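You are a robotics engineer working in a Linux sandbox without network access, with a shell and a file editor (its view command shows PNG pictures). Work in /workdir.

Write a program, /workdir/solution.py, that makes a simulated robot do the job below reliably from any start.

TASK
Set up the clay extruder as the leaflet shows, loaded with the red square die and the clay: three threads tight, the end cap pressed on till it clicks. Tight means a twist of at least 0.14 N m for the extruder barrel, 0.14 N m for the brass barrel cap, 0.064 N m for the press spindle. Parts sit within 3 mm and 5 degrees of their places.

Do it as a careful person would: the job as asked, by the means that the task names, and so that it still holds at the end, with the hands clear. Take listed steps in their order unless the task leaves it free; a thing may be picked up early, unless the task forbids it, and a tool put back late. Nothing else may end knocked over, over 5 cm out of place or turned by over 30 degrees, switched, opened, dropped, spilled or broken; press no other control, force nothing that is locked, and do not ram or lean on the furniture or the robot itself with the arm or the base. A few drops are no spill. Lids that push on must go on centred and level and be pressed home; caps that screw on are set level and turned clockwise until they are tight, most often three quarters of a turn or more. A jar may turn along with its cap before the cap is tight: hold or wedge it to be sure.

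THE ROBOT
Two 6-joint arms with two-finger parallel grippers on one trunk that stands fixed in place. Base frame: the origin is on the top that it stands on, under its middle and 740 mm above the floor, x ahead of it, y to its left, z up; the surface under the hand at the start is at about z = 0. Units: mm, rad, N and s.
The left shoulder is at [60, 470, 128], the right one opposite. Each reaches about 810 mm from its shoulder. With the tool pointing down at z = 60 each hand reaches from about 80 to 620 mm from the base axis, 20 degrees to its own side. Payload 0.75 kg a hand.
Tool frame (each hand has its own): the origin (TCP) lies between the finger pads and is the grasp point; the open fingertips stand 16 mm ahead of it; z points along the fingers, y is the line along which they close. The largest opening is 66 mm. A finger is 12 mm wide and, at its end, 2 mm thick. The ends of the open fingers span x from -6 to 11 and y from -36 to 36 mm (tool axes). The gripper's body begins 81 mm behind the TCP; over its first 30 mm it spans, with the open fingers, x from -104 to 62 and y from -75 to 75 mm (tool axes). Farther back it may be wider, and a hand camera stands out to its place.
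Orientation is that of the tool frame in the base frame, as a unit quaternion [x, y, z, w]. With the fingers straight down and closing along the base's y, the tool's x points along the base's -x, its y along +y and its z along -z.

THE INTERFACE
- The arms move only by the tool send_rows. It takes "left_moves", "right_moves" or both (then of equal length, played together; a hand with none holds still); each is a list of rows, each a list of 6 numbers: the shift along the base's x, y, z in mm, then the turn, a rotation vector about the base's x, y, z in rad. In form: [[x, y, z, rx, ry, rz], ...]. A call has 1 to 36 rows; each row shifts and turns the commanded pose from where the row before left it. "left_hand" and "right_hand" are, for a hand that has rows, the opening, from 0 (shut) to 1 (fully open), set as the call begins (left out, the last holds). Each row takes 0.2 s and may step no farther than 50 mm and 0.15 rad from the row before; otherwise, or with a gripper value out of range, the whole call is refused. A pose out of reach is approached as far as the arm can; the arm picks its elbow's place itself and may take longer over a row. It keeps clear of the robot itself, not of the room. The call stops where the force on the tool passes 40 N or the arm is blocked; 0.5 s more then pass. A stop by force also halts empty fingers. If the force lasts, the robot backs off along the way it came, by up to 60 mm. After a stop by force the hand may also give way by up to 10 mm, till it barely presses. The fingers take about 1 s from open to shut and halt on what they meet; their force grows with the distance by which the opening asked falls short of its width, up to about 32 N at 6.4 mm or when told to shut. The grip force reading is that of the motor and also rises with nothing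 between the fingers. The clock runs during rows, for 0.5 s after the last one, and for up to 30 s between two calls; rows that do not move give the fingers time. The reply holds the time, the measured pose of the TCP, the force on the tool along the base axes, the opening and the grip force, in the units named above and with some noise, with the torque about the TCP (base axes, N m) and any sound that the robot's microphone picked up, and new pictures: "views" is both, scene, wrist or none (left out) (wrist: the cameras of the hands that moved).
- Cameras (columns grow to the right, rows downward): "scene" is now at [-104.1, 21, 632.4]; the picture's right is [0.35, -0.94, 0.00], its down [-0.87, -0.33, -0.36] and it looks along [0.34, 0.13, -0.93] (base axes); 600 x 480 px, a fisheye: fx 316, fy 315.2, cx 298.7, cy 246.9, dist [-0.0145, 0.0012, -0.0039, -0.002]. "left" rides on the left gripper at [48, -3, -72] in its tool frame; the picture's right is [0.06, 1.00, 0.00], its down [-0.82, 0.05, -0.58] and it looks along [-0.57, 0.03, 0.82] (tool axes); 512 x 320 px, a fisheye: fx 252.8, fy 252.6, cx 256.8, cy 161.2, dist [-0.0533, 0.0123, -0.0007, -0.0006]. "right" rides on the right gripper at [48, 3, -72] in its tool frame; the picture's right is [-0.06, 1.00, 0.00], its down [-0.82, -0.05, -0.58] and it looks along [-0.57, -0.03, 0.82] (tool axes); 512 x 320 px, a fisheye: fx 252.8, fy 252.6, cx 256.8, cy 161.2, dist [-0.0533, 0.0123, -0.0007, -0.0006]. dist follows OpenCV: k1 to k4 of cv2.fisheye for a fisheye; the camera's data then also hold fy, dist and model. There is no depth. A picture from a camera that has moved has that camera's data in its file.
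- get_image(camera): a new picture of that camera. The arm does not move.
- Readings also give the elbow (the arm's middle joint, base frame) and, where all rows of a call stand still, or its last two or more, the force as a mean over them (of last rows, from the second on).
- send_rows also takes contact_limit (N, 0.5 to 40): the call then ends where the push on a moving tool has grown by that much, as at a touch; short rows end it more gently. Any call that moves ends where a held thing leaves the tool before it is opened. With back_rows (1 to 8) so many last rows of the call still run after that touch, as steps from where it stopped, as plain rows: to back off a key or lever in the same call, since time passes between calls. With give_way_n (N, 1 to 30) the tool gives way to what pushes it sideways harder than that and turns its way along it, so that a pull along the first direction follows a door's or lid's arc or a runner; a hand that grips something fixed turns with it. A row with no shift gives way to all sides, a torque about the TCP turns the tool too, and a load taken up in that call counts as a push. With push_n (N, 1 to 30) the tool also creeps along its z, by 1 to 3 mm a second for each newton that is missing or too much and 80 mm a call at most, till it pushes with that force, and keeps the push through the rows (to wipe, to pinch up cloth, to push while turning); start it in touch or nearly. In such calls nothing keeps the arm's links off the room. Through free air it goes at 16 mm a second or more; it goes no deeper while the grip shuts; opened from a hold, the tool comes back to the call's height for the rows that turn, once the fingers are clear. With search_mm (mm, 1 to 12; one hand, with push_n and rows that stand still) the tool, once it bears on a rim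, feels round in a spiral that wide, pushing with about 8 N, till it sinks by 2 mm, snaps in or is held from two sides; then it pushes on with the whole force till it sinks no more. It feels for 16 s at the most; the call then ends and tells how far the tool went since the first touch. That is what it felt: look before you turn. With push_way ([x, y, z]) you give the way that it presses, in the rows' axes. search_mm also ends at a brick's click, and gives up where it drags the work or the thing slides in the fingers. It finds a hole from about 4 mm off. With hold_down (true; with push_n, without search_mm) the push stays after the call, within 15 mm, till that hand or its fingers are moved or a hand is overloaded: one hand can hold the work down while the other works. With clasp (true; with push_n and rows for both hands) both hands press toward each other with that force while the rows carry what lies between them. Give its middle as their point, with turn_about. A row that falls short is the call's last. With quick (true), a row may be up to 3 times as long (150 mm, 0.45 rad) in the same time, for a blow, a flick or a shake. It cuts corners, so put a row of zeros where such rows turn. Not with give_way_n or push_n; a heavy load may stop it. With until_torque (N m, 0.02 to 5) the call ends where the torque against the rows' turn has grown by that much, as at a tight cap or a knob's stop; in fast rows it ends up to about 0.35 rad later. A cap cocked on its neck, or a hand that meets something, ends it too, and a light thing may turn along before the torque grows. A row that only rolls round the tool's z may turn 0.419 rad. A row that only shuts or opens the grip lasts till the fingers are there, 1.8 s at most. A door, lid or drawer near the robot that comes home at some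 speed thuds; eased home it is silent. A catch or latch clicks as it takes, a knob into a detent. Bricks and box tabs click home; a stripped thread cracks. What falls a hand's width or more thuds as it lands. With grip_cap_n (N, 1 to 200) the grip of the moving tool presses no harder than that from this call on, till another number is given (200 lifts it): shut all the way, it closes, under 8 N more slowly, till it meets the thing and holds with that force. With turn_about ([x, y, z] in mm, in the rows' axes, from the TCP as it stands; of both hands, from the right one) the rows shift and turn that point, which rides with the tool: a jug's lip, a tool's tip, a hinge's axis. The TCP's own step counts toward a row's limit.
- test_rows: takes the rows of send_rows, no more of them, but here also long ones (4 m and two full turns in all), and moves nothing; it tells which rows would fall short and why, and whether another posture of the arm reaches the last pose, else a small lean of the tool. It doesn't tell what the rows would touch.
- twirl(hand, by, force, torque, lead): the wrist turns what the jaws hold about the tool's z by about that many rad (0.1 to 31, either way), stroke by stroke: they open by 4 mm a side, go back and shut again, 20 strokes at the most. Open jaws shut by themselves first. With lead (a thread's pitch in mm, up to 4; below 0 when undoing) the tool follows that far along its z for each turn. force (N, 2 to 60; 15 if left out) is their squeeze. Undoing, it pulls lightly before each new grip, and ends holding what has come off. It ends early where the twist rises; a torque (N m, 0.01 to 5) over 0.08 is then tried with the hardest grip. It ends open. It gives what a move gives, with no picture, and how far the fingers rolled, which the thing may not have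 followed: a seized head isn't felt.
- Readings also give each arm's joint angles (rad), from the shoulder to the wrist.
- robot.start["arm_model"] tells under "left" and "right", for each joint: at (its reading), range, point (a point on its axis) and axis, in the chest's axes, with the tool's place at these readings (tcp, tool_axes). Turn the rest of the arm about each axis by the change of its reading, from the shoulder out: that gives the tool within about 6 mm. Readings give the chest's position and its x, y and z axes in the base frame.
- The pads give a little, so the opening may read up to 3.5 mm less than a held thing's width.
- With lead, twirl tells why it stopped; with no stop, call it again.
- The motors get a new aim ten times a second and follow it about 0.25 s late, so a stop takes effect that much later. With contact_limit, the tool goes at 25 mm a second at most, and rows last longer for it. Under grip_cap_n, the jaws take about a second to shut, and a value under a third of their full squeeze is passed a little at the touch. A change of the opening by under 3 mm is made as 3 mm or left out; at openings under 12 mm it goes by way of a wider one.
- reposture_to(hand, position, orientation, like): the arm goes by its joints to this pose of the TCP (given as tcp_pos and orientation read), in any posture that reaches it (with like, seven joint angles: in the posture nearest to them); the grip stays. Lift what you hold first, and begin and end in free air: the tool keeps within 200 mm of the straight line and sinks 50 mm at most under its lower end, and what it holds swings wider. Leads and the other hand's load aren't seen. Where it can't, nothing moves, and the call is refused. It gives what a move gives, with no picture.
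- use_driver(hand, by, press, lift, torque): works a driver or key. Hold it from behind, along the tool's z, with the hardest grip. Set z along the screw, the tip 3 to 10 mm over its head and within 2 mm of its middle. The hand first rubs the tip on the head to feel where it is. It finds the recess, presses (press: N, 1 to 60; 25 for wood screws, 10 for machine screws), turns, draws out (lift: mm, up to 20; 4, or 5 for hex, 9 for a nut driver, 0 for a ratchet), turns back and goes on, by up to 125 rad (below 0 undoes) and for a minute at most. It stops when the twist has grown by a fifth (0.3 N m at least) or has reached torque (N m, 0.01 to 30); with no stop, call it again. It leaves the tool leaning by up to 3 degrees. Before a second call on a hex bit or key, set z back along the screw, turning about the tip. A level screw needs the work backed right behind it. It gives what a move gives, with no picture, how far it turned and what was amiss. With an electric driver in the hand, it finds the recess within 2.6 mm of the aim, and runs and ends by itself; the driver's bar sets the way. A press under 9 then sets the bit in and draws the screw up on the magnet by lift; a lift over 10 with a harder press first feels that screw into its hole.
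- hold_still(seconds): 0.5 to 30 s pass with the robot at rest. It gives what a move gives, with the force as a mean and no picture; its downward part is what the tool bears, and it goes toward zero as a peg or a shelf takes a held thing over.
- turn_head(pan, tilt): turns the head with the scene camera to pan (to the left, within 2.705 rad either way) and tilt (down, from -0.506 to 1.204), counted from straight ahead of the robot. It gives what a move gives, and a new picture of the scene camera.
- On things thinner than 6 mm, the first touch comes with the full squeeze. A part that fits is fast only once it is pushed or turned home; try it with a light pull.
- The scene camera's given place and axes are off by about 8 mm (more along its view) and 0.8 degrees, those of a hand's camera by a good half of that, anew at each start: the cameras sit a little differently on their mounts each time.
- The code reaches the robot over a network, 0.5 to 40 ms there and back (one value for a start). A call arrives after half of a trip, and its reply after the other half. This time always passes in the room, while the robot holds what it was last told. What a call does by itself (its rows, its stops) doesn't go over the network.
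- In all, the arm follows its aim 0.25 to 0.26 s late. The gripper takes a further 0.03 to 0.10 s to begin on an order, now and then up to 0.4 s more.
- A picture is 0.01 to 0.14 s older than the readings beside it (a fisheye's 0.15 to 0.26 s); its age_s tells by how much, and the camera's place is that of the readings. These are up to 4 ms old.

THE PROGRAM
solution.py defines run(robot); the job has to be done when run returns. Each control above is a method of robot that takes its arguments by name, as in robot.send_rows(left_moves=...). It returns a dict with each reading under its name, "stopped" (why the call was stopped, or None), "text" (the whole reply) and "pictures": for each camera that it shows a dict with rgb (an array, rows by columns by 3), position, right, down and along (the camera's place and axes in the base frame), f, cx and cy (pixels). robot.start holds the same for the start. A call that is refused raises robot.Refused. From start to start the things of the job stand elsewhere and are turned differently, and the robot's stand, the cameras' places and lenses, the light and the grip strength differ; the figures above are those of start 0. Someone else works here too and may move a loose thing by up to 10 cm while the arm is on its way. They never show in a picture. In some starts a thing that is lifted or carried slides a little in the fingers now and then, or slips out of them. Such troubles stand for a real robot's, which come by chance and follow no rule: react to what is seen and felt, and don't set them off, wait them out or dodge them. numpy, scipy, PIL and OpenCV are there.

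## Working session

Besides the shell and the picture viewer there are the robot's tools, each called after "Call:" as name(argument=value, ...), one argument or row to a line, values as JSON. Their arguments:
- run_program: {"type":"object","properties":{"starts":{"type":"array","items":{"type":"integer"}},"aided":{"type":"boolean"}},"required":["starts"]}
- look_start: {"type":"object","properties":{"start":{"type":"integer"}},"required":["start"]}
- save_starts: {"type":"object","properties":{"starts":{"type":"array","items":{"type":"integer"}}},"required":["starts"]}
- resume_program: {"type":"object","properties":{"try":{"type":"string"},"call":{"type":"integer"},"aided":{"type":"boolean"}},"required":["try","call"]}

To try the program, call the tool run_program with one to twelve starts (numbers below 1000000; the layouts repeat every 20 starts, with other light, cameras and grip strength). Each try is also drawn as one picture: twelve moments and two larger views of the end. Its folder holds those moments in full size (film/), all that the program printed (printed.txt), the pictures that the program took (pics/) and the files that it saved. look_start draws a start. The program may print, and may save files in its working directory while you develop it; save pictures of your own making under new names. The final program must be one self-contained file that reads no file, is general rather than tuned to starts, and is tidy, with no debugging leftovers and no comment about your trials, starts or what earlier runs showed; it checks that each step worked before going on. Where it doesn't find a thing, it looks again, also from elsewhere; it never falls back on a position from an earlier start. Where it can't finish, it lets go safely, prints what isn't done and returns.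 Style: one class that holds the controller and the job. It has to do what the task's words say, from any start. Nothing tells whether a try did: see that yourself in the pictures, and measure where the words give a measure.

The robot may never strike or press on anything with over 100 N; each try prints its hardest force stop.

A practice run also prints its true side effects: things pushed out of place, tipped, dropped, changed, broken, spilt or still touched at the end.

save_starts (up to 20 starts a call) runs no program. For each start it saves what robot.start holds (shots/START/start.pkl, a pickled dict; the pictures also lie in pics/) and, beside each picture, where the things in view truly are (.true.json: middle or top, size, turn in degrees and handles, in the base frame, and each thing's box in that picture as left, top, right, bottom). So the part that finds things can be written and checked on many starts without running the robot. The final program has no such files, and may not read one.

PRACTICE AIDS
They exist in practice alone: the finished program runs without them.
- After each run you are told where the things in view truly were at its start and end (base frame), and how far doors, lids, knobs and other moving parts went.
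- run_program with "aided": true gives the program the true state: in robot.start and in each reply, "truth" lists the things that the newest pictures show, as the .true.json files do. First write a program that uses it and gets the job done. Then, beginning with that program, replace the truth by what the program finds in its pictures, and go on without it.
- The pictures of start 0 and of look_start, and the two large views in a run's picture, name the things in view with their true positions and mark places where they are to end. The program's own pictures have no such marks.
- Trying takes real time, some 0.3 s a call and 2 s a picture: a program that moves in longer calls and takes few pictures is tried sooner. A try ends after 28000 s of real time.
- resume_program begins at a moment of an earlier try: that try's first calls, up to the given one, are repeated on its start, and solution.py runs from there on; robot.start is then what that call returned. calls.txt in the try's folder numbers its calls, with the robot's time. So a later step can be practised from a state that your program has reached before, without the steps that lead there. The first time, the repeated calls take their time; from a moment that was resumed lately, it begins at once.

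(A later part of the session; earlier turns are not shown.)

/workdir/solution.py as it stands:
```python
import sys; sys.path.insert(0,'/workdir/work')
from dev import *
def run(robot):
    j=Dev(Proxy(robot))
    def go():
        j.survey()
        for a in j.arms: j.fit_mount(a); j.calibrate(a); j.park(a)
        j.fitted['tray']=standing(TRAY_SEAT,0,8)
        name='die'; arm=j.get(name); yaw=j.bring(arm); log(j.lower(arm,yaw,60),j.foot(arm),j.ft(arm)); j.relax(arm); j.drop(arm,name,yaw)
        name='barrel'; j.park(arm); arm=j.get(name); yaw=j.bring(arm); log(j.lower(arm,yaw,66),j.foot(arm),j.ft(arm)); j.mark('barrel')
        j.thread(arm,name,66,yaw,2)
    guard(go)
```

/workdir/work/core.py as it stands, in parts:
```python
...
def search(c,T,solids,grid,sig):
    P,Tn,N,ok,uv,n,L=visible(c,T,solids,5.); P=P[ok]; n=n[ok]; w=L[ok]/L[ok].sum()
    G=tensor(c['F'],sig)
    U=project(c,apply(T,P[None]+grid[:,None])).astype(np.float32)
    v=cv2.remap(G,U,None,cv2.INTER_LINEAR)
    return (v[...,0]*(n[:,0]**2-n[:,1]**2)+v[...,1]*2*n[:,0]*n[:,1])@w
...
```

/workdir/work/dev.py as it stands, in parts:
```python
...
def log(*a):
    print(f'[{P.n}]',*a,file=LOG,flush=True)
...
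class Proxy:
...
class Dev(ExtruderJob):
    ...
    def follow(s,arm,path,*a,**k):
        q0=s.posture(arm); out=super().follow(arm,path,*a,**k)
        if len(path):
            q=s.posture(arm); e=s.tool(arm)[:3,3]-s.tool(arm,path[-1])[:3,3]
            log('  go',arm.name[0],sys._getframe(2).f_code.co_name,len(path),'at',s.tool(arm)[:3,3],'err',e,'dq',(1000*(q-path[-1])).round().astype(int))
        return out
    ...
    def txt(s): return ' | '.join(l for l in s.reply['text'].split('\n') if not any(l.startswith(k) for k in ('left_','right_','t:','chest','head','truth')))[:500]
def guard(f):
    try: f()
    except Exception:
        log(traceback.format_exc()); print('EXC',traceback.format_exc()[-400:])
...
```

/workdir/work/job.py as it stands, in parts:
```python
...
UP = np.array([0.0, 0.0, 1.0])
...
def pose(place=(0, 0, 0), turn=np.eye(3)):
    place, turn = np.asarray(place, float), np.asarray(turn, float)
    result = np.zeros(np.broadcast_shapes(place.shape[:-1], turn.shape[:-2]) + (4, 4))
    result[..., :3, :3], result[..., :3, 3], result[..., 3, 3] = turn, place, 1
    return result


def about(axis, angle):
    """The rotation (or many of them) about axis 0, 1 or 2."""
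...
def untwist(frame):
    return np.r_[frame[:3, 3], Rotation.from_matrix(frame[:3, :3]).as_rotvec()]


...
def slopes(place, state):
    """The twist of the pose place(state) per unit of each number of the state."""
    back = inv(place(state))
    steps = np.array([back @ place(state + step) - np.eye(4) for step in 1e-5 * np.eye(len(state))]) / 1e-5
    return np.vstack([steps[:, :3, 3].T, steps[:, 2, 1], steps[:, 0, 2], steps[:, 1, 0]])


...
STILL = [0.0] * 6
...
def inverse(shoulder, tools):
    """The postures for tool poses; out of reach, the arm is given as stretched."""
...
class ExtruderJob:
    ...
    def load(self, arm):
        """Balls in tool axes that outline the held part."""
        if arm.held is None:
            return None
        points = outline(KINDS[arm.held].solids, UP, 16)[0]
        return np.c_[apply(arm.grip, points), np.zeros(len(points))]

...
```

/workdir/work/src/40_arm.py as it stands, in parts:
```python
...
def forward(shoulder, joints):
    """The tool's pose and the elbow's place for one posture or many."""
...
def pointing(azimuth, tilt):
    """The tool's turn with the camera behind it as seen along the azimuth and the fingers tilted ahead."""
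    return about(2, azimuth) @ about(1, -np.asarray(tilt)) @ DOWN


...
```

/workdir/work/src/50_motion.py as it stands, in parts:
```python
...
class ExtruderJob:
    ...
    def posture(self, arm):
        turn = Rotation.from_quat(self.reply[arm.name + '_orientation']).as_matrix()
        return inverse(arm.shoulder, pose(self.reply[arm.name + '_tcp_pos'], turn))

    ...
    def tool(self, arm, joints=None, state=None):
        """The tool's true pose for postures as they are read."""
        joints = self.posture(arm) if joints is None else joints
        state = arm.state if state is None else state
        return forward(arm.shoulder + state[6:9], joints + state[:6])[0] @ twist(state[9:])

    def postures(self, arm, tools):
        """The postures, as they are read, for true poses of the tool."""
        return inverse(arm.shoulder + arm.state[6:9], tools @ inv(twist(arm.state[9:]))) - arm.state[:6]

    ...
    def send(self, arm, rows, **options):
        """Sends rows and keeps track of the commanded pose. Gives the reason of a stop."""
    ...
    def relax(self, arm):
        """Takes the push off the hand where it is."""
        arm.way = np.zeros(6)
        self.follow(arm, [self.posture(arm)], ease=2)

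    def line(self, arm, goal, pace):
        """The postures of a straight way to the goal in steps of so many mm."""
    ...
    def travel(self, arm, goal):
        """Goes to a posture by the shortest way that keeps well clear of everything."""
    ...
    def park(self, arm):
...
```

Call:
run_program(
  starts=[0,8],
  aided=true,
)

```text
start 0: the program ran to its end; ended at 236 s after 145 calls; force stops 0; side effects: ex barrel is still touched; picture: runs/018_start0/film.png
truly, at the start (base frame, mm): catch tray middle [354.0, 218.0, 9.0], turned -155.0 degrees; square die middle [488.0, 328.0, 9.0], turned -71.0 degrees; terracotta clay roll middle [33.0, 147.0, 25.0], turned 127.0 degrees; piston middle [124.0, 51.0, 16.0], turned -53.0 degrees; hand wheel middle [221.0, -119.0, 7.0], turned -129.0 degrees; extruder barrel middle [344.0, 399.0, 44.0], turned 6.0 degrees; brass barrel cap middle [275.0, 95.0, 18.0], turned 75.0 degrees; press spindle middle [322.0, -168.0, 51.0], turned -82.0 degrees; end cap middle [205.0, -241.0, 8.0], turned 87.0 degrees; spindle block middle [322.0, -168.0, 16.0], turned -82.0 degrees; round die middle [250.0, 180.0, 9.0], turned -90.0 degrees; triangle die middle [250.0, 320.0, 9.0], turned -90.0 degrees; leaflet middle [610.0, 28.0, 133.0], turned -93.0 degrees
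truly, at the end (base frame, mm): catch tray middle [354.0, 218.0, 9.0], turned -155.0 degrees; terracotta clay roll middle [33.0, 147.0, 25.0], turned 127.0 degrees; piston middle [124.0, 51.0, 16.0], turned -53.0 degrees; hand wheel middle [221.0, -119.0, 7.0], turned -129.0 degrees; extruder barrel middle [350.0, -20.0, 110.0], turned -128.0 degrees; brass barrel cap middle [275.0, 95.0, 18.0], turned 75.0 degrees; press spindle middle [322.0, -168.0, 51.0], turned -82.0 degrees; end cap middle [205.0, -241.0, 8.0], turned 87.0 degrees; spindle block middle [322.0, -168.0, 16.0], turned -82.0 degrees; round die middle [250.0, 180.0, 9.0], turned -90.0 degrees; leaflet middle [610.0, 28.0, 133.0], turned -93.0 degrees; triangle die middle [250.0, 320.0, 9.0], turned -90.0 degrees

start 8: the program ran to its end; ended at 133 s after 74 calls; force stops 0; side effects: none; picture: runs/018_start8/film.png
truly, at the start (base frame, mm): catch tray middle [271.0, 225.0, 9.0], turned -16.0 degrees; square die middle [112.0, 350.0, 9.0], turned -125.0 degrees; terracotta clay roll middle [34.0, 114.0, 25.0], turned -25.0 degrees; piston middle [107.0, 203.0, 16.0], turned -167.0 degrees; hand wheel middle [117.0, -265.0, 7.0], turned 73.0 degrees; extruder barrel middle [308.0, 449.0, 44.0], turned -176.0 degrees; brass barrel cap middle [347.0, -136.0, 18.0], turned 127.0 degrees; press spindle middle [231.0, -104.0, 51.0], turned -90.0 degrees; end cap middle [51.0, -104.0, 8.0], turned -13.0 degrees; leaflet middle [526.0, 95.0, 133.0], turned -86.0 degrees; spindle block middle [231.0, -104.0, 16.0], turned -90.0 degrees; round die middle [150.0, 280.0, 9.0], turned -90.0 degrees; triangle die middle [150.0, 420.0, 9.0], turned -90.0 degrees
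truly, at the end (base frame, mm): catch tray middle [271.0, 225.0, 9.0], turned -16.0 degrees; square die middle [112.0, 350.0, 9.0], turned -125.0 degrees; terracotta clay roll middle [34.0, 114.0, 25.0], turned -25.0 degrees; piston middle [107.0, 203.0, 16.0], turned -167.0 degrees; hand wheel middle [117.0, -265.0, 7.0], turned 73.0 degrees; extruder barrel middle [308.0, 449.0, 44.0], turned -176.0 degrees; brass barrel cap middle [347.0, -136.0, 18.0], turned 127.0 degrees; press spindle middle [231.0, -104.0, 51.0], turned -90.0 degrees; end cap middle [51.0, -104.0, 8.0], turned -13.0 degrees; leaflet middle [526.0, 95.0, 133.0], turned -86.0 degrees; spindle block middle [231.0, -104.0, 16.0], turned -90.0 degrees; round die middle [150.0, 280.0, 9.0], turned -90.0 degrees
EXC uard
    try: f()
         ~^^
  File "solution.py", line 9, in go
    name='die'; arm=j.get(name); yaw=j.bring(arm); log(j.lower(arm,yaw,60),j.foot(arm),j.ft(arm)); j.relax(arm); j.drop(arm,name,yaw)
                                     ~~~~~~~^^^^^
  File "/workdir/work/job.py", line 1122, in bring
    name = arm.held
           ^^^^^^^^
AttributeError: 'NoneType' object has no attribute 'held'
```

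```bash
cd /workdir; grep -vE "fit |  go " runs/018_start0/log.txt | cut -c1-200;  grep -vE "fit |  go " runs/018_start8/log.txt | cut -c1-200 | head -50
```

```text
[71] True [ 0.4 -0.3 60.6] F[ 0.6  0.8 14.3] T[0.23, 0.3, -0.06] open 34.4 grip 13.5
[75] left die ([350.0, -20.0, 69.0], -78.0, 0, [60.0, 78.0])
[106] True [ 0.8 -0.5 66.1] F[ 0.1 -0.2  8.2] T[0.13, 0.09, 0.06] open 45.7 grip 17.3
[106] CHECKPOINT barrel
[107] turn 14 0.18 65.6 [ 1.1 -2.2 -0.1] F[-5.2  6.8 -1. ] T[-0.03, -0.06, 0.08] open 45.5 grip 19.3 ([350.0, -20.0, 110.0], -108.0, 0, [66.0, 154.0]) [-0. -8. -1.  2.  2. -2.]
[119] regrip 0.26 27
[120] STOP send_rows stopped in row 4 (left hand): the torque grew by the amount asked; the commanded pose is now the measured one
[120] turn 27 0.19 65.6 [ 0.3 -0.3 -0.1] F[-3.1  5.6 -3.2] T[-0.01, -0.08, -0.06] open 46.4 grip 18.8 ([350.0, -20.0, 110.0], -111.0, 0, [66.0, 154.0]) [ -1. -12.  -4.   3.   2.  -0.]
[120] CHECKPOINT barrel_stop
[122] relaxed F[  0.4   1.8 -10.2] T[-0.06, -0.08, -0.07] open 46.3 grip 18.5 ([350.0, -20.0, 110.0], -111.0, 0, [66.0, 154.0]) [ 0.  2. -4. -0. -4.  8.]
[123] fine 1 0 F[  2.2  -2.3 -10.2] T[-0.03, -0.01, 0.04] open 46.3 grip 18.3  [-0.  5. -9. -2. -7. 14.]
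[124] fine 2 10 F[ 4.9 -9.8 -5.7] T[0.07, 0.04, 0.07] open 46.3 grip 18.5  [  1.   8. -14.  -3. -12.  19.]
[125] fine 3 34 F[  5.  -11.6  -1.3] T[0.28, 0.04, 0.05] open 46.3 grip 18.4  [ 1.  2. -3. -4. -3. 12.]
[126] fine 4 44 F[ 3.6 -4.  -9.6] T[0.02, -0.11, 0.05] open 46.3 grip 18.7 ([350.0, -20.0, 110.0], -113.0, 0, [66.0, 154.0]) [  0.   7. -15.  -1. -13.  14.]
[127] fine 5 50 F[  5.7 -10.8  -2. ] T[0.01, 0.11, 0.08] open 46.3 grip 19.0  [  0.  12. -23.  -1. -20.  21.]
[128] fine 6 76 F[  5.2 -12.   -2.2] T[0.35, 0.07, 0.06] open 46.3 grip 18.5  [ 1.  2. -5. -3. -5. 14.]
[129] fine 7 84 F[ 3.  -7.9 -8.1] T[0.07, -0.04, 0.05] open 46.3 grip 18.5  [  0.   8. -15.  -0. -14.  18.]
[130] fine 8 96 F[  5.1 -11.5  -0.6] T[-0.02, 0.1, 0.09] open 46.3 grip 18.6 ([350.0, -20.0, 110.0], -116.0, 0, [66.0, 154.0]) [  1.  11. -21.  -2. -18.  21.]
[131] fine 9 121 F[  5.2 -12.1  -1.3] T[0.31, 0.05, 0.08] open 46.3 grip 18.4  [ 1.  2. -3. -3. -4. 15.]
[132] fine 10 133 F[ 3.4 -5.1 -9.2] T[-0.01, -0.09, 0.06] open 46.3 grip 18.6  [  0.   5. -11.  -1. -11.  16.]
[133] fine 11 151 F[ 2.7 -4.1 -7.3] T[0.01, -0.14, 0.04] open 46.3 grip 18.6  [ 0.  3. -6. -0. -6. 13.]
[134] fine 12 161 F[ 5.6 -9.8 -5.8] T[0.11, 0.03, 0.02] open 46.3 grip 18.6 ([350.0, -20.0, 110.0], -119.0, 0, [66.0, 154.0]) [ 0.  3. -7. -1. -7. 18.]
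[135] fine 13 183 F[  4.9 -10.9  -0.8] T[0.3, 0.0, 0.1] open 46.3 grip 18.4  [-1.  4. -9.  3. -9.  9.]
[136] fine 14 193 F[  6.4 -11.3  -1.9] T[0.0, 0.1, 0.07] open 46.3 grip 18.4  [ -1.   4. -10.   2. -10.  15.]
[137] fine 15 201 F[  6.8 -12.4  -2.1] T[0.07, 0.13, 0.05] open 46.3 grip 18.6  [  0.   6. -12.  -1. -12.  22.]
[138] fine 16 230 F[  7.1 -13.5  -1.2] T[0.33, -0.08, 0.07] open 46.3 grip 18.5 ([350.0, -20.0, 110.0], -123.0, 0, [66.0, 154.0]) [-2. -6. 10.  4.  8. 10.]
[139] fine 17 234 F[-0.4  0.4 -6.6] T[-0.18, -0.04, 0.01] open 46.3 grip 18.6  [ 0. -1.  1.  1. -1. 21.]
[140] fine 18 254 F[  5.6 -11.   -4.4] T[0.14, 0.01, 0.05] open 46.3 grip 18.2  [-2.  0. -3.  5. -4. 14.]
[141] fine 19 268 F[  5.9 -10.2  -7.4] T[0.07, 0.0, 0.05] open 46.3 grip 18.9  [-1.  0. -3.  2. -4. 16.]
[142] fine 20 284 F[ 5.5 -9.9 -5.7] T[0.04, -0.04, 0.07] open 46.3 grip 18.0 ([350.0, -20.0, 110.0], -125.0, 0, [66.0, 154.0]) [ -2.   4. -11.   4. -11.  13.]
[143] fine 21 294 F[  7.  -11.6  -2.6] T[0.0, 0.08, 0.08] open 46.3 grip 18.6  [ -0.   6. -14.   2. -15.  18.]
[144] fine 22 310 F[  5.8 -11.6  -1.6] T[0.12, 0.09, 0.06] open 46.3 grip 18.3  [  0.   4.  -8.  -1. -10.  19.]
[145] fine 23 330 F[  5.7 -10.4  -1.7] T[0.31, -0.03, 0.09] open 46.3 grip 18.2  [-1.  3. -8.  3. -9. 12.]
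[59] RETRY the fingers did not close on the die
[65] RETRY the die is not where it was
[71] RETRY the die is not where it was
[74] Traceback (most recent call last):
  File "/workdir/work/dev.py", line 96, in guard
    try: f()
         ~^^
  File "solution.py", line 9, in go
    name='die'; arm=j.get(name); yaw=j.bring(arm); log(j.lower(arm,yaw,60),j.foot(arm),j.ft(arm)); j.relax(arm); j.drop(arm,name,yaw)
                                     ~~~~~~~^^^^^
  File "/workdir/work/job.py", line 1122, in bring
    name = arm.held
           ^^^^^^^^
AttributeError: 'NoneType' object has no attribute 'held'
```

```bash
cd /workdir; sed -n '/^\[3[5-9]\]/,$p' runs/018_start8/log.txt | cut -c1-150 | head -40; echo; sed -n '/^\[3[8-9]\]/,/^\[75\]/p' runs/018_start0/log.txt | cut -c1-150 | head -50; cat work/mont.py
```

```text
[35]   go r travel 33 at [348.   -0.4 122. ] err [ 1.1 -1.  -3.3] dq [ -2   0 -11  -1 -10  -1]
[36]  fit 36_1 sight_stand found 0.87 seen 433 odd 0.7 moved [ 0.1 -0.9 -0.4] [ 0.1 -0.1  0. ]
[37]   go r travel 23 at [195.8  20.6  91.9] err [ 0.1  1.  -2.8] dq [  0 -10   7   0   3  -2]
[38]  fit 38_1 sight_stand found 0.84 seen 504 odd 0.8 moved [-0.3  0.6  0.4] [ 0.1  0.  -0.1]
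[39]   go r travel 18 at [ 302.5 -396.6  240.2] err [2.5 3.4 0.2] dq [ 12 -13  10  -1   0   9]
[41]   go l travel 9 at [129.1 347.6 100.3] err [ 1.  -2.  -0.1] dq [  4 -11   5  -3  -6   1]
[42]  fit 42_1 sight_stand found 0.62 seen 186 odd 0.3 moved [-0.3 -0.3 -0. ] [-0. -0. -0.]
[42]  fit 42_2 rate found 0.71 seen 79 odd 1.2 moved [1.5 0.9 1.5] [0.2 0.1 0.2]
[43]   go l travel 3 at [129.2 348.   48.6] err [ 0.4 -1.7  3.2] dq [ -4   0  13   1  14 -27]
[44]  fit 44_1 sight_stand found 0.61 seen 105 odd 1.2 moved [ 0.2 -0.5  1.3] [-0.2  0.1  0.1]
[44]  fit 44_2 rate found 0.80 seen 106 odd 0.5 moved [ 1.4  0.1 -0. ] [-0.   0.   0.1]
[46]   go l settle 1 at [129.3 349.2  46.9] err [-0.2 -1.4 -0.1] dq [ 3  1 -1 -7 -8  5]
[47]   go l settle 1 at [129.2 349.4  46.8] err [-0.3 -1.3 -0.1] dq [ 1 -1  0 -6 -5  2]
[48]   go l settle 1 at [129.2 349.7  46.7] err [-0.3 -1.  -0.1] dq [ 1  1 -1 -5 -5  1]
[49]   go l pick 4 at [128.8 350.2  46.8] err [-0.7 -0.7 18.9] dq [-13  54  48   5 114 -29]
[50]   go l settle 1 at [128.8 350.3  46.7] err [-0.7 -0.6 20.3] dq [-13  60  51   5 122 -28]
[51]   go l settle 1 at [128.8 350.3  46.7] err [-0.7 -0.6 20.3] dq [-13  60  51   5 122 -28]
[52]   go l settle 1 at [128.7 350.4  46.6] err [-0.8 -0.5 20.2] dq [-13  60  50   5 122 -29]
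[53]   go l settle 1 at [128.7 350.5  46.6] err [-0.8 -0.4 20.2] dq [-13  60  50   5 122 -28]
[54]   go l settle 1 at [128.7 350.6  46.6] err [-0.8 -0.3 20.2] dq [-12  61  50   5 122 -28]
[55]   go l settle 1 at [128.7 350.7  46.5] err [-0.8 -0.2 20.1] dq [-12  61  49   5 122 -28]
[56]   go l settle 1 at [128.6 350.7  46.5] err [-0.9 -0.2 20.1] dq [-13  61  49   5 122 -28]
[57]   go l settle 1 at [128.8 350.7  46.4] err [-0.6 -0.2 20. ] dq [-11  60  49   5 121 -27]
[58]   go l settle 1 at [128.8 350.7  46.4] err [-0.6 -0.2 20. ] dq [-11  60  49   5 121 -27]
[59] RETRY the fingers did not close on the die
[60]   go l travel 10 at [361.3 274.2 353.9] err [  61.3 -125.8  113.9] dq [-366 -402  787  131  307 -454]
[64]   go l travel 13 at [379.5 224.1 395.4] err [ 250.8 -126.7  295. ] dq [  368 -1021  2042   215   921  -414]
[65]  fit 65_1 sight_stand found 0.00 seen 0 odd 0.0 moved [0. 0. 0.] [-0. -0.  0.]
[65]  fit 65_2 rate found 0.00 seen 0 odd 0.0 moved [-0.  0.  0.] [0. 0. 0.]
[65] RETRY the die is not where it was
[66]   go l travel 10 at [381.5 224.2 396.1] err [  81.5 -175.8  156.1] dq [-462 -709 1381  221  565 -496]
[70]   go l travel 16 at [380.3 222.7 396.6] err [ 251.7 -128.4  296.2] dq [  363 -1028  2058   227   922  -415]
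[71]  fit 71_1 sight_stand found 0.00 seen 0 odd 0.0 moved [-0.  0. -0.] [-0.  0.  0.]
[71]  fit 71_2 rate found 0.00 seen 0 odd 0.0 moved [0. 0. 0.] [-0. -0. -0.]
[71] RETRY the die is not where it was
[72]   go l travel 10 at [381.2 221.9 397. ] err [  81.2 -178.1  157. ] dq [-469 -717 1397  228  570 -498]
[74] Traceback (most recent call last):
  File "/workdir/work/dev.py", line 96, in guard
    try: f()
         ~^^

[38]   go l travel 9 at [493.9 348.3  99.7] err [ 0.1 -2.  -2.5] dq [ -4 -10   6  -1   5  -3]
[39]  fit 39_1 sight_stand found 0.79 seen 34 odd 1.1 moved [ 2.5 -1.5  1.9] [-0.2  0.1  0.1]
[39]  fit 39_2 rate found 0.76 seen 85 odd 1.3 moved [-4.5 -3.4  0.5] [-0.  -0.2  3.8]
[40]   go l travel 2 at [489.9 344.7  45.9] err [-0.4 -1.  -0.5] dq [-3 -1  0  2  1 -7]
[41]  fit 41_1 sight_stand found 0.00 seen 0 odd 0.0 moved [0. 0. 0.] [-0.  0.  0.]
[41]  fit 41_2 rate found 0.79 seen 110 odd 0.5 moved [ 0.9 -1.  -0.2] [0.  0.  0.5]
[43]   go l pick 3 at [492.8 344.6  30. ] err [ 1.5 -0.6  1.1] dq [ 1 -2  6 -3  3  7]
[44]   go l settle 1 at [491.1 346.1  27.4] err [-0.3  0.7 -0.5] dq [ 2  0 -2 -3 -1  6]
[45]   go l settle 1 at [490.4 346.3  26.4] err [-0.8  1.  -1.1] dq [ 1 -1 -3  3  0 -7]
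[46]   go l settle 1 at [490.2 346.6  25.3] err [-1.   1.3 -1.3] dq [ 0 -2 -1  8  4 -2]
[47]   go l settle 1 at [490.3 344.9  25.6] err [-0.8 -0.3 -1.2] dq [-1 -1 -3 -2 -2 -4]
[48]   go l settle 1 at [493.8 343.9  28. ] err [ 2.5 -1.3  2.3] dq [ 0  1  6 -5 -2  8]
[49]   go l settle 1 at [491.2 344.9  26.1] err [ 0.1 -0.2 -0.6] dq [-1 -1  0  0 -2 -2]
[51]   go l rise 5 at [489.3 345.1  50. ] err [-0.9 -0.2 -0.7] dq [ 0 -1 -1 -2  2  3]
[52]  fit 52_1 check_grip found 0.85 seen 90 odd 1.1 moved [-0.4 -0.7 -0.6] [1.2 0.7 0.1]
[53]   go l travel 17 at [359.5  -5.3 127.7] err [ 0.  -1.  -2.6] dq [-1 -9  9  1  4  2]
[54]  fit 54_1 check_grip found 0.85 seen 89 odd 0.7 moved [-0.7  1.2  0.5] [1.3 0.7 0.4]
[54]  fit 54_2 sight_stand found 0.83 seen 373 odd 0.9 moved [-0.3  0.9 -0.1] [0.3 0.  0. ]
[55]   go l bring 5 at [360.5  -4.4 100.8] err [ 0.6  0.5 -0.6] dq [ 2 -1  1  0  1 -3]
[56]  fit 56_1 check_grip found 0.88 seen 89 odd 0.4 moved [-0. -0. -0.] [0.1 0.2 1. ]
[56]  fit 56_2 sight_stand found 0.86 seen 374 odd 0.5 moved [-0.1  0.3  0. ] [ 0.1 -0.   0. ]
[57]   go l settle 1 at [360.1  -4.3 100.7] err [-0.4  0.1  0.8] dq [ 1  4 -4 -5 -2 -3]
[58]   go l settle 1 at [360.1  -4.1 101.1] err [0.2 0.6 0.3] dq [ 0  0  1  4  4 -1]
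[59]   go l settle 1 at [359.9  -4.1 101.4] err [-0.   0.6  0.2] dq [0 1 0 3 3 0]
[60]   go l settle 1 at [359.1  -5.4 101.6] err [-0.8 -0.6  0.1] dq [ 0  1 -1 -6 -2 11]
[61]   go l settle 1 at [359.5  -5.1 101.9] err [-0.3 -0.4  0.3] dq [ 0  1  0 -2 -1 -1]
[62]   go l settle 1 at [361.6  -4.2  99.8] err [ 1.8  0.7 -0.1] dq [ 1  1 -2  5 -4 -4]
[63]   go l settle 1 at [358.5  -5.3  99.2] err [-1.4 -0.5 -0.6] dq [-4 -2  2  4  4 -5]
[64]   go l settle 1 at [360.4  -6.9  99.5] err [ 0.6 -2.   0.3] dq [ 0 -2  4 -3 -6  1]
[65]   go l settle 1 at [358.5  -3.4  98.8] err [-1.4  1.5 -1.2] dq [-2  2 -6  4  3  2]
[66]  fit 66_1 check_grip found 0.84 seen 89 odd 0.4 moved [ 0.3 -0.1 -0.2] [-0.2 -0.3  0.5]
[66]  fit 66_2 sight_stand found 0.86 seen 354 odd 0.7 moved [0.1 0.2 0. ] [ 0.1 -0.   0. ]
[67]   go l settle 1 at [359.7  -4.7  99.6] err [0.3 0.1 0.5] dq [ 1  1  1 -3  0  3]
[68]   go l lower 2 at [358.9  -5.4  97.2] err [-0.7 -0.6  1. ] dq [-1  3 -2 -1 -2 -3]
[69]   go l settle 1 at [361.1  -4.8  97.3] err [1.6 0.1 0.1] dq [ 3 -1  1 -1 -3  2]
[70]   go l settle 1 at [359.7  -4.9  96.7] err [ 0.  -0.1 -0.5] dq [ 0 -3  4  0  3  0]
[71]   go l go 10 at [360.1  -5.1  86.8] err [ 0.4 -0.3  6.6] dq [ 0  4 15  0 17  3]
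[71] True [ 0.4 -0.3 60.6] F[ 0.6  0.8 14.3] T[0.23, 0.3, -0.06] open 34.4 grip 13.5
[72]   go l go 1 at [360.1  -5.1  86.8] err [0. 0. 0.] dq [0 0 0 0 0 0]
[74]   go l rise 5 at [360.4  -5.5 136.6] err [ 0.3 -0.4 -0.3] dq [ 0 -3  4  0  1  3]
[75]  fit 75_1 sight_stand found 0.78 seen 435 odd 0.7 moved [-0.2 -0.2  0.3] [-0.  0.  0.]
import sys,cv2,numpy as np
# mont.py folder cols crop(x0,y0,x1,y1) names...
d=sys.argv[1]; cols=int(sys.argv[2]); x0,y0,x1,y1=map(int,sys.argv[3].split(','))
ims=[]
for n in sys.argv[4:]:
    if '.' not in n: a,b=n.split('_'); n=f'o{int(a):04d}_{b}.jpg'
    im=cv2.imread(f'/workdir/runs/{d}/{n}')
    if im.shape[1]<700: im=cv2.resize(im,None,fx=2,fy=2,interpolation=cv2.INTER_CUBIC)
    im=im[y0:y1,x0:x1].copy(); cv2.putText(im,n,(4,16),0,.55,(0,255,255),1); ims.append(im)
while len(ims)%cols: ims.append(0*ims[0])
cv2.imwrite('/workdir/work/a.png',np.vstack([np.hstack(ims[i:i+cols]) for i in range(0,len(ims),cols)]))
```

```bash
cd /workdir; sed -n 1,40p runs/009_start4/solution.py; python3 - <<'E'
import pickle
s=pickle.load(open('shots/0/start.pkl','rb'))
m=s['arm_model']['left']; print({k:m[k] for k in ('at','range')}); print(s['left_tcp_pos'],s['left_orientation'],s['left_joint angles'])
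import sys; sys.path.insert(0,'work')
from job import *
print(inverse(np.array([60,470,128.]),pose(s['left_tcp_pos'],Rotation.from_quat(s['left_orientation']).as_matrix())))
E
grep -n "^4[5-9] \|^5[0-2] " runs/018_start8/calls.txt
```

```text
import numpy as np, cv2, pickle
from scipy.spatial.transform import Rotation as Rot
DOWN=np.array([[-1,0,0],[0,1,0],[0,0,-1.]])
def Rz(a): return Rot.from_euler('z',a,degrees=True).as_matrix()
def Ry(a): return Rot.from_euler('y',a,degrees=True).as_matrix()
def Rx(a): return Rot.from_euler('x',a,degrees=True).as_matrix()
class B:
    def __init__(s,robot):
        s.r=robot; s.last=robot.start; s.n=0
        s.cmd={h:s.pose(h) for h in ('left','right')}
    def pose(s,h):
        return np.array(s.last[h+'_tcp_pos']),Rot.from_quat(s.last[h+'_orientation']).as_matrix()
    def move(s,h,p,R,step=30,**k):
        p0,R0=s.cmd[h]
        p=np.array(p,float)
        W=p-200*R[:,2]-np.array([60,470 if h=='left' else -470,128])
        if np.linalg.norm(W)>602: print('too far',h,p); return None
        d=np.array(p)-p0; rv=Rot.from_matrix(R@R0.T).as_rotvec()
        n=int(max(1,np.ceil(np.linalg.norm(d)/step),np.ceil(np.linalg.norm(rv)/.12)))
        rows=[list(map(float,np.r_[d,rv]/n))]*n+[[0]*6]*2
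        s.last=s.r.send_rows(**{h+'_moves':rows},**k)
        s.cmd[h]=(p,R)
        pp,RR=s.pose(h)
        print('move',h,np.round(p),'err',np.round(pp-p,1),np.round(np.degrees(Rot.from_matrix(RR@R.T).as_rotvec()),1),s.last['stopped'],s.last[h+'_joint angles'],s.last.get(h+'_mean force'))
        return s.last
    def snap(s,c,name):
        r=s.r.get_image(camera=c); p=r['pictures'][c]
        r['read']={k:v for k,v in s.last.items() if k!='pictures'}
        cv2.imwrite(name+'.png',p['rgb'][:,:,::-1]); pickle.dump(r,open(name+'.pkl','wb'))
        return p
def run(robot):
    b=B(robot)
    import os; print(os.path.exists('/workdir/work/core.py'),os.getcwd())
    b.move('right',[250,-150,200],DOWN)
    b.move('left',[250,130,170],Rz(-90)@Ry(-55)@DOWN); b.snap('left','g0')
    b.move('right',[250,-150,200],Rz(90)@DOWN); b.snap('left','g1')
    b.snap('scene','g2')
{'at': [0.87703, 0.11764, 0.0, 1.39015, -0.00087, 1.64916, 0.87301], 'range': [[-3.05433, 3.05433], [-1.81514, 1.22173], [0.0, 0.0], [0.03491, 3.10669], [-3.05433, 3.05433], [-1.8326, 2.19911], [-3.05433, 3.05433]]}
[309.9, 169.9, 238.0] [0.002, 1.0, 0.006, -0.004] [0.878, 0.117, 0.0, 1.389, 0.0, 1.649, 0.873]
[-8.77211726e-01  1.25862502e+00 -1.19602247e+00  1.55309019e-03
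  1.64773735e+00 -8.73103455e-01]
45:45 98.3 s send_rows
46:46 99.6 s send_rows
47:47 101.0 s send_rows
48:48 102.3 s send_rows
49:49 103.1 s send_rows
50:50 103.8 s send_rows
51:51 104.5 s send_rows
52:52 105.3 s send_rows
```

```bash
cd /workdir; cat > solution.py <<'E'
import sys; sys.path.insert(0,'/workdir/work')
from dev import *
def run(robot):
    j=Dev(Proxy(robot)); D=[]
    def go():
        for a in j.arms: j.park(a)
        a=j.arms[0]
        def test(Ts):
            before=a.command; rows=[]
            for T in Ts:
                rows.append(untwist(pose(T[:3,3]-before[:3,3],T[:3,:3]@before[:3,:3].T)).tolist()); before=T
            r=j.robot.test_rows(left_moves=rows); return r
        k=0
        for what,c,ang in (('base',np.array([60,470,0.]),-1.1),('post',np.zeros(3),1.2),('post',np.zeros(3),0.2)):
          d=np.array([np.cos(ang),np.sin(ang),0])
          for z in (16,70):
            for tilt in (0,.3):
              for az in np.arange(-2.4,2.5,.8):
                R=pointing(-1.1+az,tilt); rs=np.arange(260,60,-6.)
                try: r=test([pose(c+d*260+z*UP,pointing(-1.1+az/2,tilt))]+[pose(c+d*x+z*UP,R) for x in rs])
                except Exception as e: log('ref',e); continue
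                if k<3: log(list(r),r['text'][:900])
                k+=1; D.append((what,c,ang,z,tilt,az,r['text']))
        pickle.dump(D,open('D.pkl','wb'))
        j.travel(a,j.postures(a,pose((350,0,200),pointing(-1,.13))))
        f=lambda q:forward(a.shoulder,q)[0]
        for k,st,n in ((3,1,9),(4,1,8),(0,1,7),(2,2.5,8),(1,3.5,8)):
            out=[]; q=inverse(a.shoulder,a.command); q0=j.posture(a); p0=f(q0); J=slopes(f,q0)[:3,k]; J=p0[:3,:3]@J
            for sg in [1]*n+[-1]*(2*n)+[1]*(n+2):
                q[k]+=sg*st/1000; T=f(q); b=a.command
                j.send(a,[untwist(pose(T[:3,3]-b[:3,3],T[:3,:3]@b[:3,:3].T)),STILL])
                out.append(1000*(f(j.posture(a))[:3,3]-p0[:3,3])@J/(J@J))
            log(k,st,np.array(out[:n]),np.array(out[n:3*n]),np.array(out[3*n:]))
    guard(go)
E
```

```text
(no output)
```

Call:
run_program(
  starts=[8],
  aided=true,
)

```text
start 8: the program ran to its end; ended at 175 s after 259 calls; force stops 0; side effects: none; picture: runs/019_start8/film.png
truly, at the start (base frame, mm): catch tray middle [271.0, 225.0, 9.0], turned -16.0 degrees; square die middle [112.0, 350.0, 9.0], turned -125.0 degrees; terracotta clay roll middle [34.0, 114.0, 25.0], turned -25.0 degrees; piston middle [107.0, 203.0, 16.0], turned -167.0 degrees; hand wheel middle [117.0, -265.0, 7.0], turned 73.0 degrees; extruder barrel middle [308.0, 449.0, 44.0], turned -176.0 degrees; brass barrel cap middle [347.0, -136.0, 18.0], turned 127.0 degrees; press spindle middle [231.0, -104.0, 51.0], turned -90.0 degrees; end cap middle [51.0, -104.0, 8.0], turned -13.0 degrees; leaflet middle [526.0, 95.0, 133.0], turned -86.0 degrees; spindle block middle [231.0, -104.0, 16.0], turned -90.0 degrees; round die middle [150.0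, 280.0, 9.0], turned -90.0 degrees; triangle die middle [150.0, 420.0, 9.0], turned -90.0 degrees
truly, at the end (base frame, mm): catch tray middle [271.0, 225.0, 9.0], turned -16.0 degrees; square die middle [112.0, 350.0, 9.0], turned -125.0 degrees; terracotta clay roll middle [34.0, 114.0, 25.0], turned -25.0 degrees; piston middle [107.0, 203.0, 16.0], turned -167.0 degrees; hand wheel middle [117.0, -265.0, 7.0], turned 73.0 degrees; extruder barrel middle [308.0, 449.0, 44.0], turned -176.0 degrees; brass barrel cap middle [347.0, -136.0, 18.0], turned 127.0 degrees; press spindle middle [231.0, -104.0, 51.0], turned -90.0 degrees; end cap middle [51.0, -104.0, 8.0], turned -13.0 degrees; leaflet middle [526.0, 95.0, 133.0], turned -86.0 degrees; spindle block middle [231.0, -104.0, 16.0], turned -90.0 degrees; round die middle [150.0, 280.0, 9.0], turned -90.0 degrees
```

```bash
cd /workdir; work/lg "fit |  go " 900
```

```text
/workdir/runs/019_start8/
[5] ['stopped', 'text', 'left hand would fall short', 'truth', 'pictures'] left hand would fall short: row 18, 19, 20, 21, 22, 23, 24, 25, 26, 27, 28, 29, 30, 31, 32, 33, 34, 35 (row 18: the arm would meet the robot's body; short by 7.0 mm and 0.0 rad; no clear posture reaches the last pose from here)
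[6] ['stopped', 'text', 'left hand would fall short', 'truth', 'pictures'] left hand would fall short: row 18, 19, 20, 21, 22, 23, 24, 25, 26, 27, 28, 29, 30, 31, 32, 33, 34, 35 (row 18: the arm would meet the robot's body; short by 7.0 mm and 0.0 rad; no clear posture reaches the last pose from here)
[7] ['stopped', 'text', 'left hand would fall short', 'truth', 'pictures'] left hand would fall short: row 20, 21, 22, 23, 24, 25, 26, 27, 28, 29, 30, 31, 32, 33, 34, 35 (row 20: the arm would meet the robot's body; short by 8.0 mm and 0.0 rad; no clear posture reaches the last pose from here)
[127] 3 1 [ 0.2  2.3  3.4  3.8 10.2 10.  10.  10.4 10.4] [10.8 10.5 10.5 11.1 10.8 10.8 11.  11.   5.   4.4  4.9  4.9  4.8  4.8  4.8 -1.7 -1.7 -1.7] [-1.7 -1.5 -1.5 -1.3 -1.3 -1.3  3.7  2.2  2.5  2.5  2.5]
[161] 4 1 [-0.3  1.  -0.3  2.4  2.4  3.7  3.8  4.5] [  4.5   7.8   7.3   7.2   7.    6.5   6.4   5.7  -0.7  -1.   -1.2  -1.2  -5.7  -5.6  -5.7 -11.2] [-11.2 -11.6 -10.9 -10.8 -10.7  -7.3  -7.   -7.   -6.7   3.1]
[191] 0 1 [0.2 0.2 0.2 0.5 0.9 3.2 3.5] [ 3.6  3.6  3.5  3.5  3.5  3.5  3.5  3.5  1.7  1.7  0.3 -1.4 -1.6 -2.8] [-2.8 -3.  -3.1 -3.1 -3.1 -3.1 -3.  -2.3 -2.1]
[225] 2 2.5 [ 6.4 13.8 18.5 18.3 15.7 15.7 16.9 16.8] [ 16.8   8.7   1.8  -2.8   0.6   1.2  -1.8  -2.1  -9.6  -9.8  -9.5 -13.6 -18.4 -18.2 -18.  -10.9] [-13.5 -12.6 -10.5 -16.6 -16.8 -10.5  -3.   -1.8  -0.9   3.4]
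[259] 1 3.5 [ 6.1  8.7 13.7 15.2 12.7 10.3 10.7 10.9] [  7.6   6.2   6.6   2.6   6.8   8.    7.4   7.4   7.2   1.6   1.3  -5.   -5.7  -8.8 -10.8 -17.5] [-16.5 -16.6 -11.3 -11.2 -14.1 -14.1 -13.9 -12.8 -12.4  -9.2]
```

```bash
cd /workdir; python3 - <<'E'
import pickle,re,numpy as np
D=pickle.load(open('runs/019_start8/D.pkl','rb')); rs=np.arange(260,60,-6.)
from collections import OrderedDict
o=OrderedDict(); why=set()
for what,c,ang,z,tilt,az,t in D:
    m=re.search(r'\(row (\d+): ([^;]*);',t)
    if m: why.add(m.group(2))
    o.setdefault((what,ang,z,tilt),[]).append(int(rs[max(int(m.group(1))-2,0)]) if m else 0)
for k,v in o.items(): print(k,v)
print(why, D[-1][-1][:200])
E
cat > solution.py <<'E'
import sys; sys.path.insert(0,'/workdir/work')
from dev import *
def run(robot):
    j=Dev(Proxy(robot)); rng=np.random.default_rng(0)
    def go():
        for a in j.arms: j.park(a)
        a=j.arms[0]; f=lambda q:forward(a.shoulder,q)[0]
        def cmd(qs):
            b=a.command; rows=[]
            for q in qs:
                T=f(q); rows.append(untwist(pose(T[:3,3]-b[:3,3],T[:3,:3]@b[:3,:3].T))); b=T
            j.send(a,rows+[STILL])
        for P0 in (pose((350,0,200),pointing(-1,.13)),pose((300,80,120),pointing(-1,0))):
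            j.travel(a,j.postures(a,P0)); j.relax(a)
            q=inverse(a.shoulder,a.command); p0=j.tool(a)[:3,3]; c0=f(q)[:3,3]; R=about(2,q[0])
            log('q',j.posture(a).round(2).tolist())
            for name,seq in (('hop14',[14,14,0]),('ramp',[16,16,12,8,4,0]),('hop8',[8,8,0]),('dither',[12,12,-10,-10,8,8,-6,-6,0]),('plain',[0])):
                E=[]
                for k in range(10):
                    d=np.r_[0,0,0,rng.uniform(-.01,.01,2),0]
                    cmd([q+d+np.array([0,0,0,1,1,0])*s/1000 for s in seq])
                    E.append(((j.tool(a)[:3,3]-p0)-(f(q+d)[:3,3]-c0))@R)
                E=np.array(E); log(name,'mean',E.mean(0),'sd',E.std(0).round(2).tolist(),'rad',E[:,0],'tan',E[:,1])
    guard(go)
E
```

```text
('base', -1.1, 16, 0) [164, 164, 152, 140, 170, 164, 152]
('base', -1.1, 16, 0.3) [152, 176, 170, 188, 182, 164, 140]
('base', -1.1, 70, 0) [146, 152, 140, 116, 152, 152, 134]
('base', -1.1, 70, 0.3) [140, 152, 146, 122, 152, 152, 128]
('post', 1.2, 16, 0) [104, 92, 122, 98, 104, 86, 86]
('post', 1.2, 16, 0.3) [104, 80, 80, 86, 104, 110, 110]
('post', 1.2, 70, 0) [86, 80, 110, 74, 86, 62, 0]
('post', 1.2, 70, 0.3) [80, 68, 68, 0, 86, 80, 86]
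('post', 0.2, 16, 0) [80, 116, 104, 104, 80, 80, 104]
('post', 0.2, 16, 0.3) [68, 74, 98, 110, 92, 104, 116]
('post', 0.2, 70, 0) [62, 92, 80, 80, 0, 0, 80]
('post', 0.2, 70, 0.3) [0, 0, 74, 86, 68, 62, 86]
{"the arm would meet the robot's body"} left hand would fall short: row 31, 32, 33, 34, 35 (row 31: the arm would meet the robot's body; short by 8.0 mm and 0.0 rad; no clear posture reaches the last pose from here)
```

Call:
run_program(
  starts=[8],
  aided=true,
)

```text
start 8: the program ran to its end; ended at 178 s after 108 calls; force stops 0; side effects: none; picture: runs/020_start8/film.png
truly, at the start (base frame, mm): catch tray middle [271.0, 225.0, 9.0], turned -16.0 degrees; square die middle [112.0, 350.0, 9.0], turned -125.0 degrees; terracotta clay roll middle [34.0, 114.0, 25.0], turned -25.0 degrees; piston middle [107.0, 203.0, 16.0], turned -167.0 degrees; hand wheel middle [117.0, -265.0, 7.0], turned 73.0 degrees; extruder barrel middle [308.0, 449.0, 44.0], turned -176.0 degrees; brass barrel cap middle [347.0, -136.0, 18.0], turned 127.0 degrees; press spindle middle [231.0, -104.0, 51.0], turned -90.0 degrees; end cap middle [51.0, -104.0, 8.0], turned -13.0 degrees; leaflet middle [526.0, 95.0, 133.0], turned -86.0 degrees; spindle block middle [231.0, -104.0, 16.0], turned -90.0 degrees; round die middle [150.0, 280.0, 9.0], turned -90.0 degrees; triangle die middle [150.0, 420.0, 9.0], turned -90.0 degrees
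truly, at the end (base frame, mm): catch tray middle [271.0, 225.0, 9.0], turned -16.0 degrees; square die middle [112.0, 350.0, 9.0], turned -125.0 degrees; terracotta clay roll middle [34.0, 114.0, 25.0], turned -25.0 degrees; piston middle [107.0, 203.0, 16.0], turned -167.0 degrees; hand wheel middle [117.0, -265.0, 7.0], turned 73.0 degrees; extruder barrel middle [308.0, 449.0, 44.0], turned -176.0 degrees; brass barrel cap middle [347.0, -136.0, 18.0], turned 127.0 degrees; press spindle middle [231.0, -104.0, 51.0], turned -90.0 degrees; end cap middle [51.0, -104.0, 8.0], turned -13.0 degrees; spindle block middle [231.0, -104.0, 16.0], turned -90.0 degrees; leaflet middle [526.0, 95.0, 133.0], turned -86.0 degrees; round die middle [150.0, 280.0, 9.0], turned -90.0 degrees; triangle die middle [150.0, 420.0, 9.0], turned -90.0 degrees
```

```bash
cd /workdir; work/lg "fit |  go " 900
```

```text
/workdir/runs/020_start8/
[6] q [-1.02, 0.69, -0.43, -0.0, 1.7, -0.02]
[16] hop14 mean [-0.4  1.4 -1.9] sd [0.55, 0.47, 0.89] rad [-0.1  0.6 -0.1 -1.3 -1.3 -0.4 -0.6 -0.2 -0.7 -0.1] tan [1.  0.9 1.1 1.7 1.7 1.5 0.8 1.2 1.6 2.4]
[26] ramp mean [-0.8  1.5 -1.2] sd [0.56, 0.35, 1.18] rad [-1.4  0.   0.2 -0.6 -0.7 -0.9 -1.  -1.7 -1.  -1.2] tan [1.7 1.4 1.2 1.6 1.9 1.7 1.2 1.8 0.7 1.7]
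[36] hop8 mean [-0.4  1.3 -0.7] sd [0.32, 0.4, 0.85] rad [-0.8 -0.4 -0.8 -0.1 -0.5  0.1 -0.8 -0.4 -0.3  0.1] tan [1.7 1.5 1.2 1.8 0.9 1.  1.6 1.5 1.3 0.4]
[46] dither mean [ 0.7 -0.1 -1.7] sd [0.44, 0.53, 1.77] rad [ 1.1  0.8 -0.2  1.   0.6  1.2  0.4  0.3  0.7  1.1] tan [-0.1  0.3  1.   0.1  0.5 -0.5  0.  -0.8 -0.6 -0.5]
[56] plain mean [ 0.3  0.7 -3.1] sd [0.53, 0.73, 1.78] rad [ 0.7  0.9  0.5 -0.1 -0.6 -0.5  0.1  0.7  0.9  0.3] tan [ 0.4  1.2  1.7  0.6  1.5 -0.4  0.9  0.1  1.4 -0.5]
[58] q [-1.02, 0.99, -1.22, -0.0, 1.35, -0.02]
[68] hop14 mean [-1.   0.9  0.5] sd [0.6, 0.42, 0.29] rad [-1.8 -1.1 -0.9 -1.3 -1.6 -1.1 -0.1 -0.2 -1.7 -0.1] tan [ 1.   1.1  0.7  0.9  1.1 -0.2  1.1  0.5  1.3  1.1]
[78] ramp mean [-0.7  0.7  2.2] sd [0.88, 0.31, 0.47] rad [-1.9 -1.4 -1.1 -1.1 -0.7 -0.5 -0.5  0.8  1.  -1.2] tan [0.2 0.6 0.5 1.  1.  0.7 1.1 0.6 0.1 0.7]
[88] hop8 mean [0.2 0.4 3.1] sd [0.44, 0.35, 0.17] rad [-0.3  0.2  0.4  0.   0.3  0.5 -0.4 -0.1  1.2  0.4] tan [ 1.   0.8  0.3  0.1  0.5  0.5 -0.2  0.   0.2  0.5]
[98] dither mean [ 0.7 -1.3  2.9] sd [0.63, 0.6, 0.16] rad [ 0.5  0.9  0.1  0.1  0.3  1.6  1.9  1.1  0.4 -0.1] tan [-0.5 -1.4 -0.7 -0.3 -1.2 -1.5 -1.9 -2.2 -1.4 -1.8]
[108] plain mean [ 0.3 -1.2  2.8] sd [0.85, 0.73, 0.12] rad [ 0.2  1.6  0.2  1.  -0.2 -0.3  0.2  1.9 -0.2 -0.9] tan [-1.4  0.1 -1.  -0.8 -1.5 -0.1 -1.8 -2.2 -1.  -2. ]
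```

```bash
cd /workdir; python3 - <<'E'
import json,numpy as np
T=json.load(open('work/truth.json'))
for s in range(20):
    o=[]
    for n,t in T[str(s)].items():
        if n in('leaflet','round die','triangle die','spindle block') or 'jar' in n: continue
        c=np.array(t['centre'][:2]); d=min(np.hypot(*(c-[60,470])),np.hypot(*(c-[60,-470]))); p=np.hypot(*c)
        if d<215: o.append(f'{n[-10:]}{c.astype(int).tolist()} base {d:.0f}')
        if p<135: o.append(f'{n[-10:]}{c.astype(int).tolist()} post {p:.0f}')
    print(s,len(T[str(s)]),'; '.join(o))
E
cat > solution.py <<'E'
import sys; sys.path.insert(0,'/workdir/work')
from dev import *
import re
def run(robot):
    j=Dev(Proxy(robot)); D=[]
    def go():
        for a in j.arms: j.park(a)
        a=j.arms[0]
        def test(Ts):
            before=a.command; rows=[]
            for T in Ts:
                rows.append(untwist(pose(T[:3,3]-before[:3,3],T[:3,:3]@before[:3,:3].T)).tolist()); before=T
            return j.robot.test_rows(left_moves=rows)
        for what,c,ang in (('base',np.array([60,470,0.]),-1.15),('base',np.array([60,470,0.]),-.3),('post',np.zeros(3),1.57),('post',np.zeros(3),.3),('post',np.zeros(3),2.4)):
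          d=np.array([np.cos(ang),np.sin(ang),0])
          for z in (22,70):
            for tilt in (0,.26,.52,.8) if what=='base' else (0,.4):
              out=[]
              for az in np.arange(-2.8,2.9,.56):
                a0=ang if what=='base' else -1.3
                R=pointing(a0+az,tilt); rs=np.arange(230,64,-5.) if what=='base' else np.arange(200,34,-5.)
                r=test([pose(c+d*260+z*UP,pointing(a0+az/2,tilt))]+[pose(c+d*x+z*UP,R) for x in rs])
                m=re.search(r'\(row (\d+): ([^;]*); short by ([\d.]+)',r['text'])
                lim=(rs[max(int(m.group(1))-2,0)]+float(m.group(3))) if m else 0
                if m and 'body' not in m.group(2): lim=-lim
                D.append((what,c,d,z,R,lim,r['text'])); out.append(int(lim))
              log(what,ang,z,tilt,out)
        pickle.dump(D,open('D.pkl','wb'))
        j.follow(a,j.line(a,pose((112,350,200),pointing(-1.15,0)),20)); j.follow(a,j.line(a,pose((112,350,30),pointing(-1.15,0)),10)); log(list(j.reply),j.txt(),j.tool(a)[:3,3])
        j.send(a,[[0,0,10,0,0,0],STILL]); log(j.txt(),j.tool(a)[:3,3])
    guard(go)
E
```

```text
0 13 piston[124, 51] post 134
1 13 barrel cap[147, -333] base 162
2 13 
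3 13 barrel cap[141, -322] base 169
4 13 der barrel[43, 106] post 114; end cap[114, -291] base 187
5 13 
6 13 square die[193, 384] base 158; hand wheel[198, -371] base 170
7 13 
8 13 square die[112, 350] base 131;  clay roll[34, 114] post 119; hand wheel[117, -265] base 213; end cap[51, -104] post 116
9 13 square die[255, 424] base 200;  clay roll[114, 295] base 183; barrel cap[112, 46] post 121
10 13 
11 13 piston[104, -8] post 104
12 13 der barrel[73, 98] post 122; end cap[191, -328] base 193
13 13 piston[110, 263] base 213
14 13  clay roll[88, 303] base 169
15 14 der barrel[-24, 122] post 124
16 13 catch tray[132, -1] post 132
17 13 square die[126, 319] base 165
18 13 
19 13  clay roll[158, 308] base 189; end cap[135, -322] base 166
```

Call:
run_program(
  starts=[0],
  aided=true,
)

```text
start 0: the program ran to its end; ended at 29 s after 315 calls; force stops 0; side effects: none; picture: runs/021_start0/film.png
truly, at the start (base frame, mm): catch tray middle [354.0, 218.0, 9.0], turned -155.0 degrees; square die middle [488.0, 328.0, 9.0], turned -71.0 degrees; terracotta clay roll middle [33.0, 147.0, 25.0], turned 127.0 degrees; piston middle [124.0, 51.0, 16.0], turned -53.0 degrees; hand wheel middle [221.0, -119.0, 7.0], turned -129.0 degrees; extruder barrel middle [344.0, 399.0, 44.0], turned 6.0 degrees; brass barrel cap middle [275.0, 95.0, 18.0], turned 75.0 degrees; press spindle middle [322.0, -168.0, 51.0], turned -82.0 degrees; end cap middle [205.0, -241.0, 8.0], turned 87.0 degrees; spindle block middle [322.0, -168.0, 16.0], turned -82.0 degrees; round die middle [250.0, 180.0, 9.0], turned -90.0 degrees; triangle die middle [250.0, 320.0, 9.0], turned -90.0 degrees; leaflet middle [610.0, 28.0, 133.0], turned -93.0 degrees
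truly, at the end (base frame, mm): catch tray middle [354.0, 218.0, 9.0], turned -155.0 degrees; square die middle [488.0, 328.0, 9.0], turned -71.0 degrees; terracotta clay roll middle [33.0, 147.0, 25.0], turned 127.0 degrees; piston middle [124.0, 51.0, 16.0], turned -53.0 degrees; hand wheel middle [221.0, -119.0, 7.0], turned -129.0 degrees; extruder barrel middle [344.0, 399.0, 44.0], turned 6.0 degrees; brass barrel cap middle [275.0, 95.0, 18.0], turned 75.0 degrees; press spindle middle [322.0, -168.0, 51.0], turned -82.0 degrees; end cap middle [205.0, -241.0, 8.0], turned 87.0 degrees; triangle die middle [250.0, 320.0, 9.0], turned -90.0 degrees; round die middle [250.0, 180.0, 9.0], turned -90.0 degrees; spindle block middle [322.0, -168.0, 16.0], turned -82.0 degrees
```

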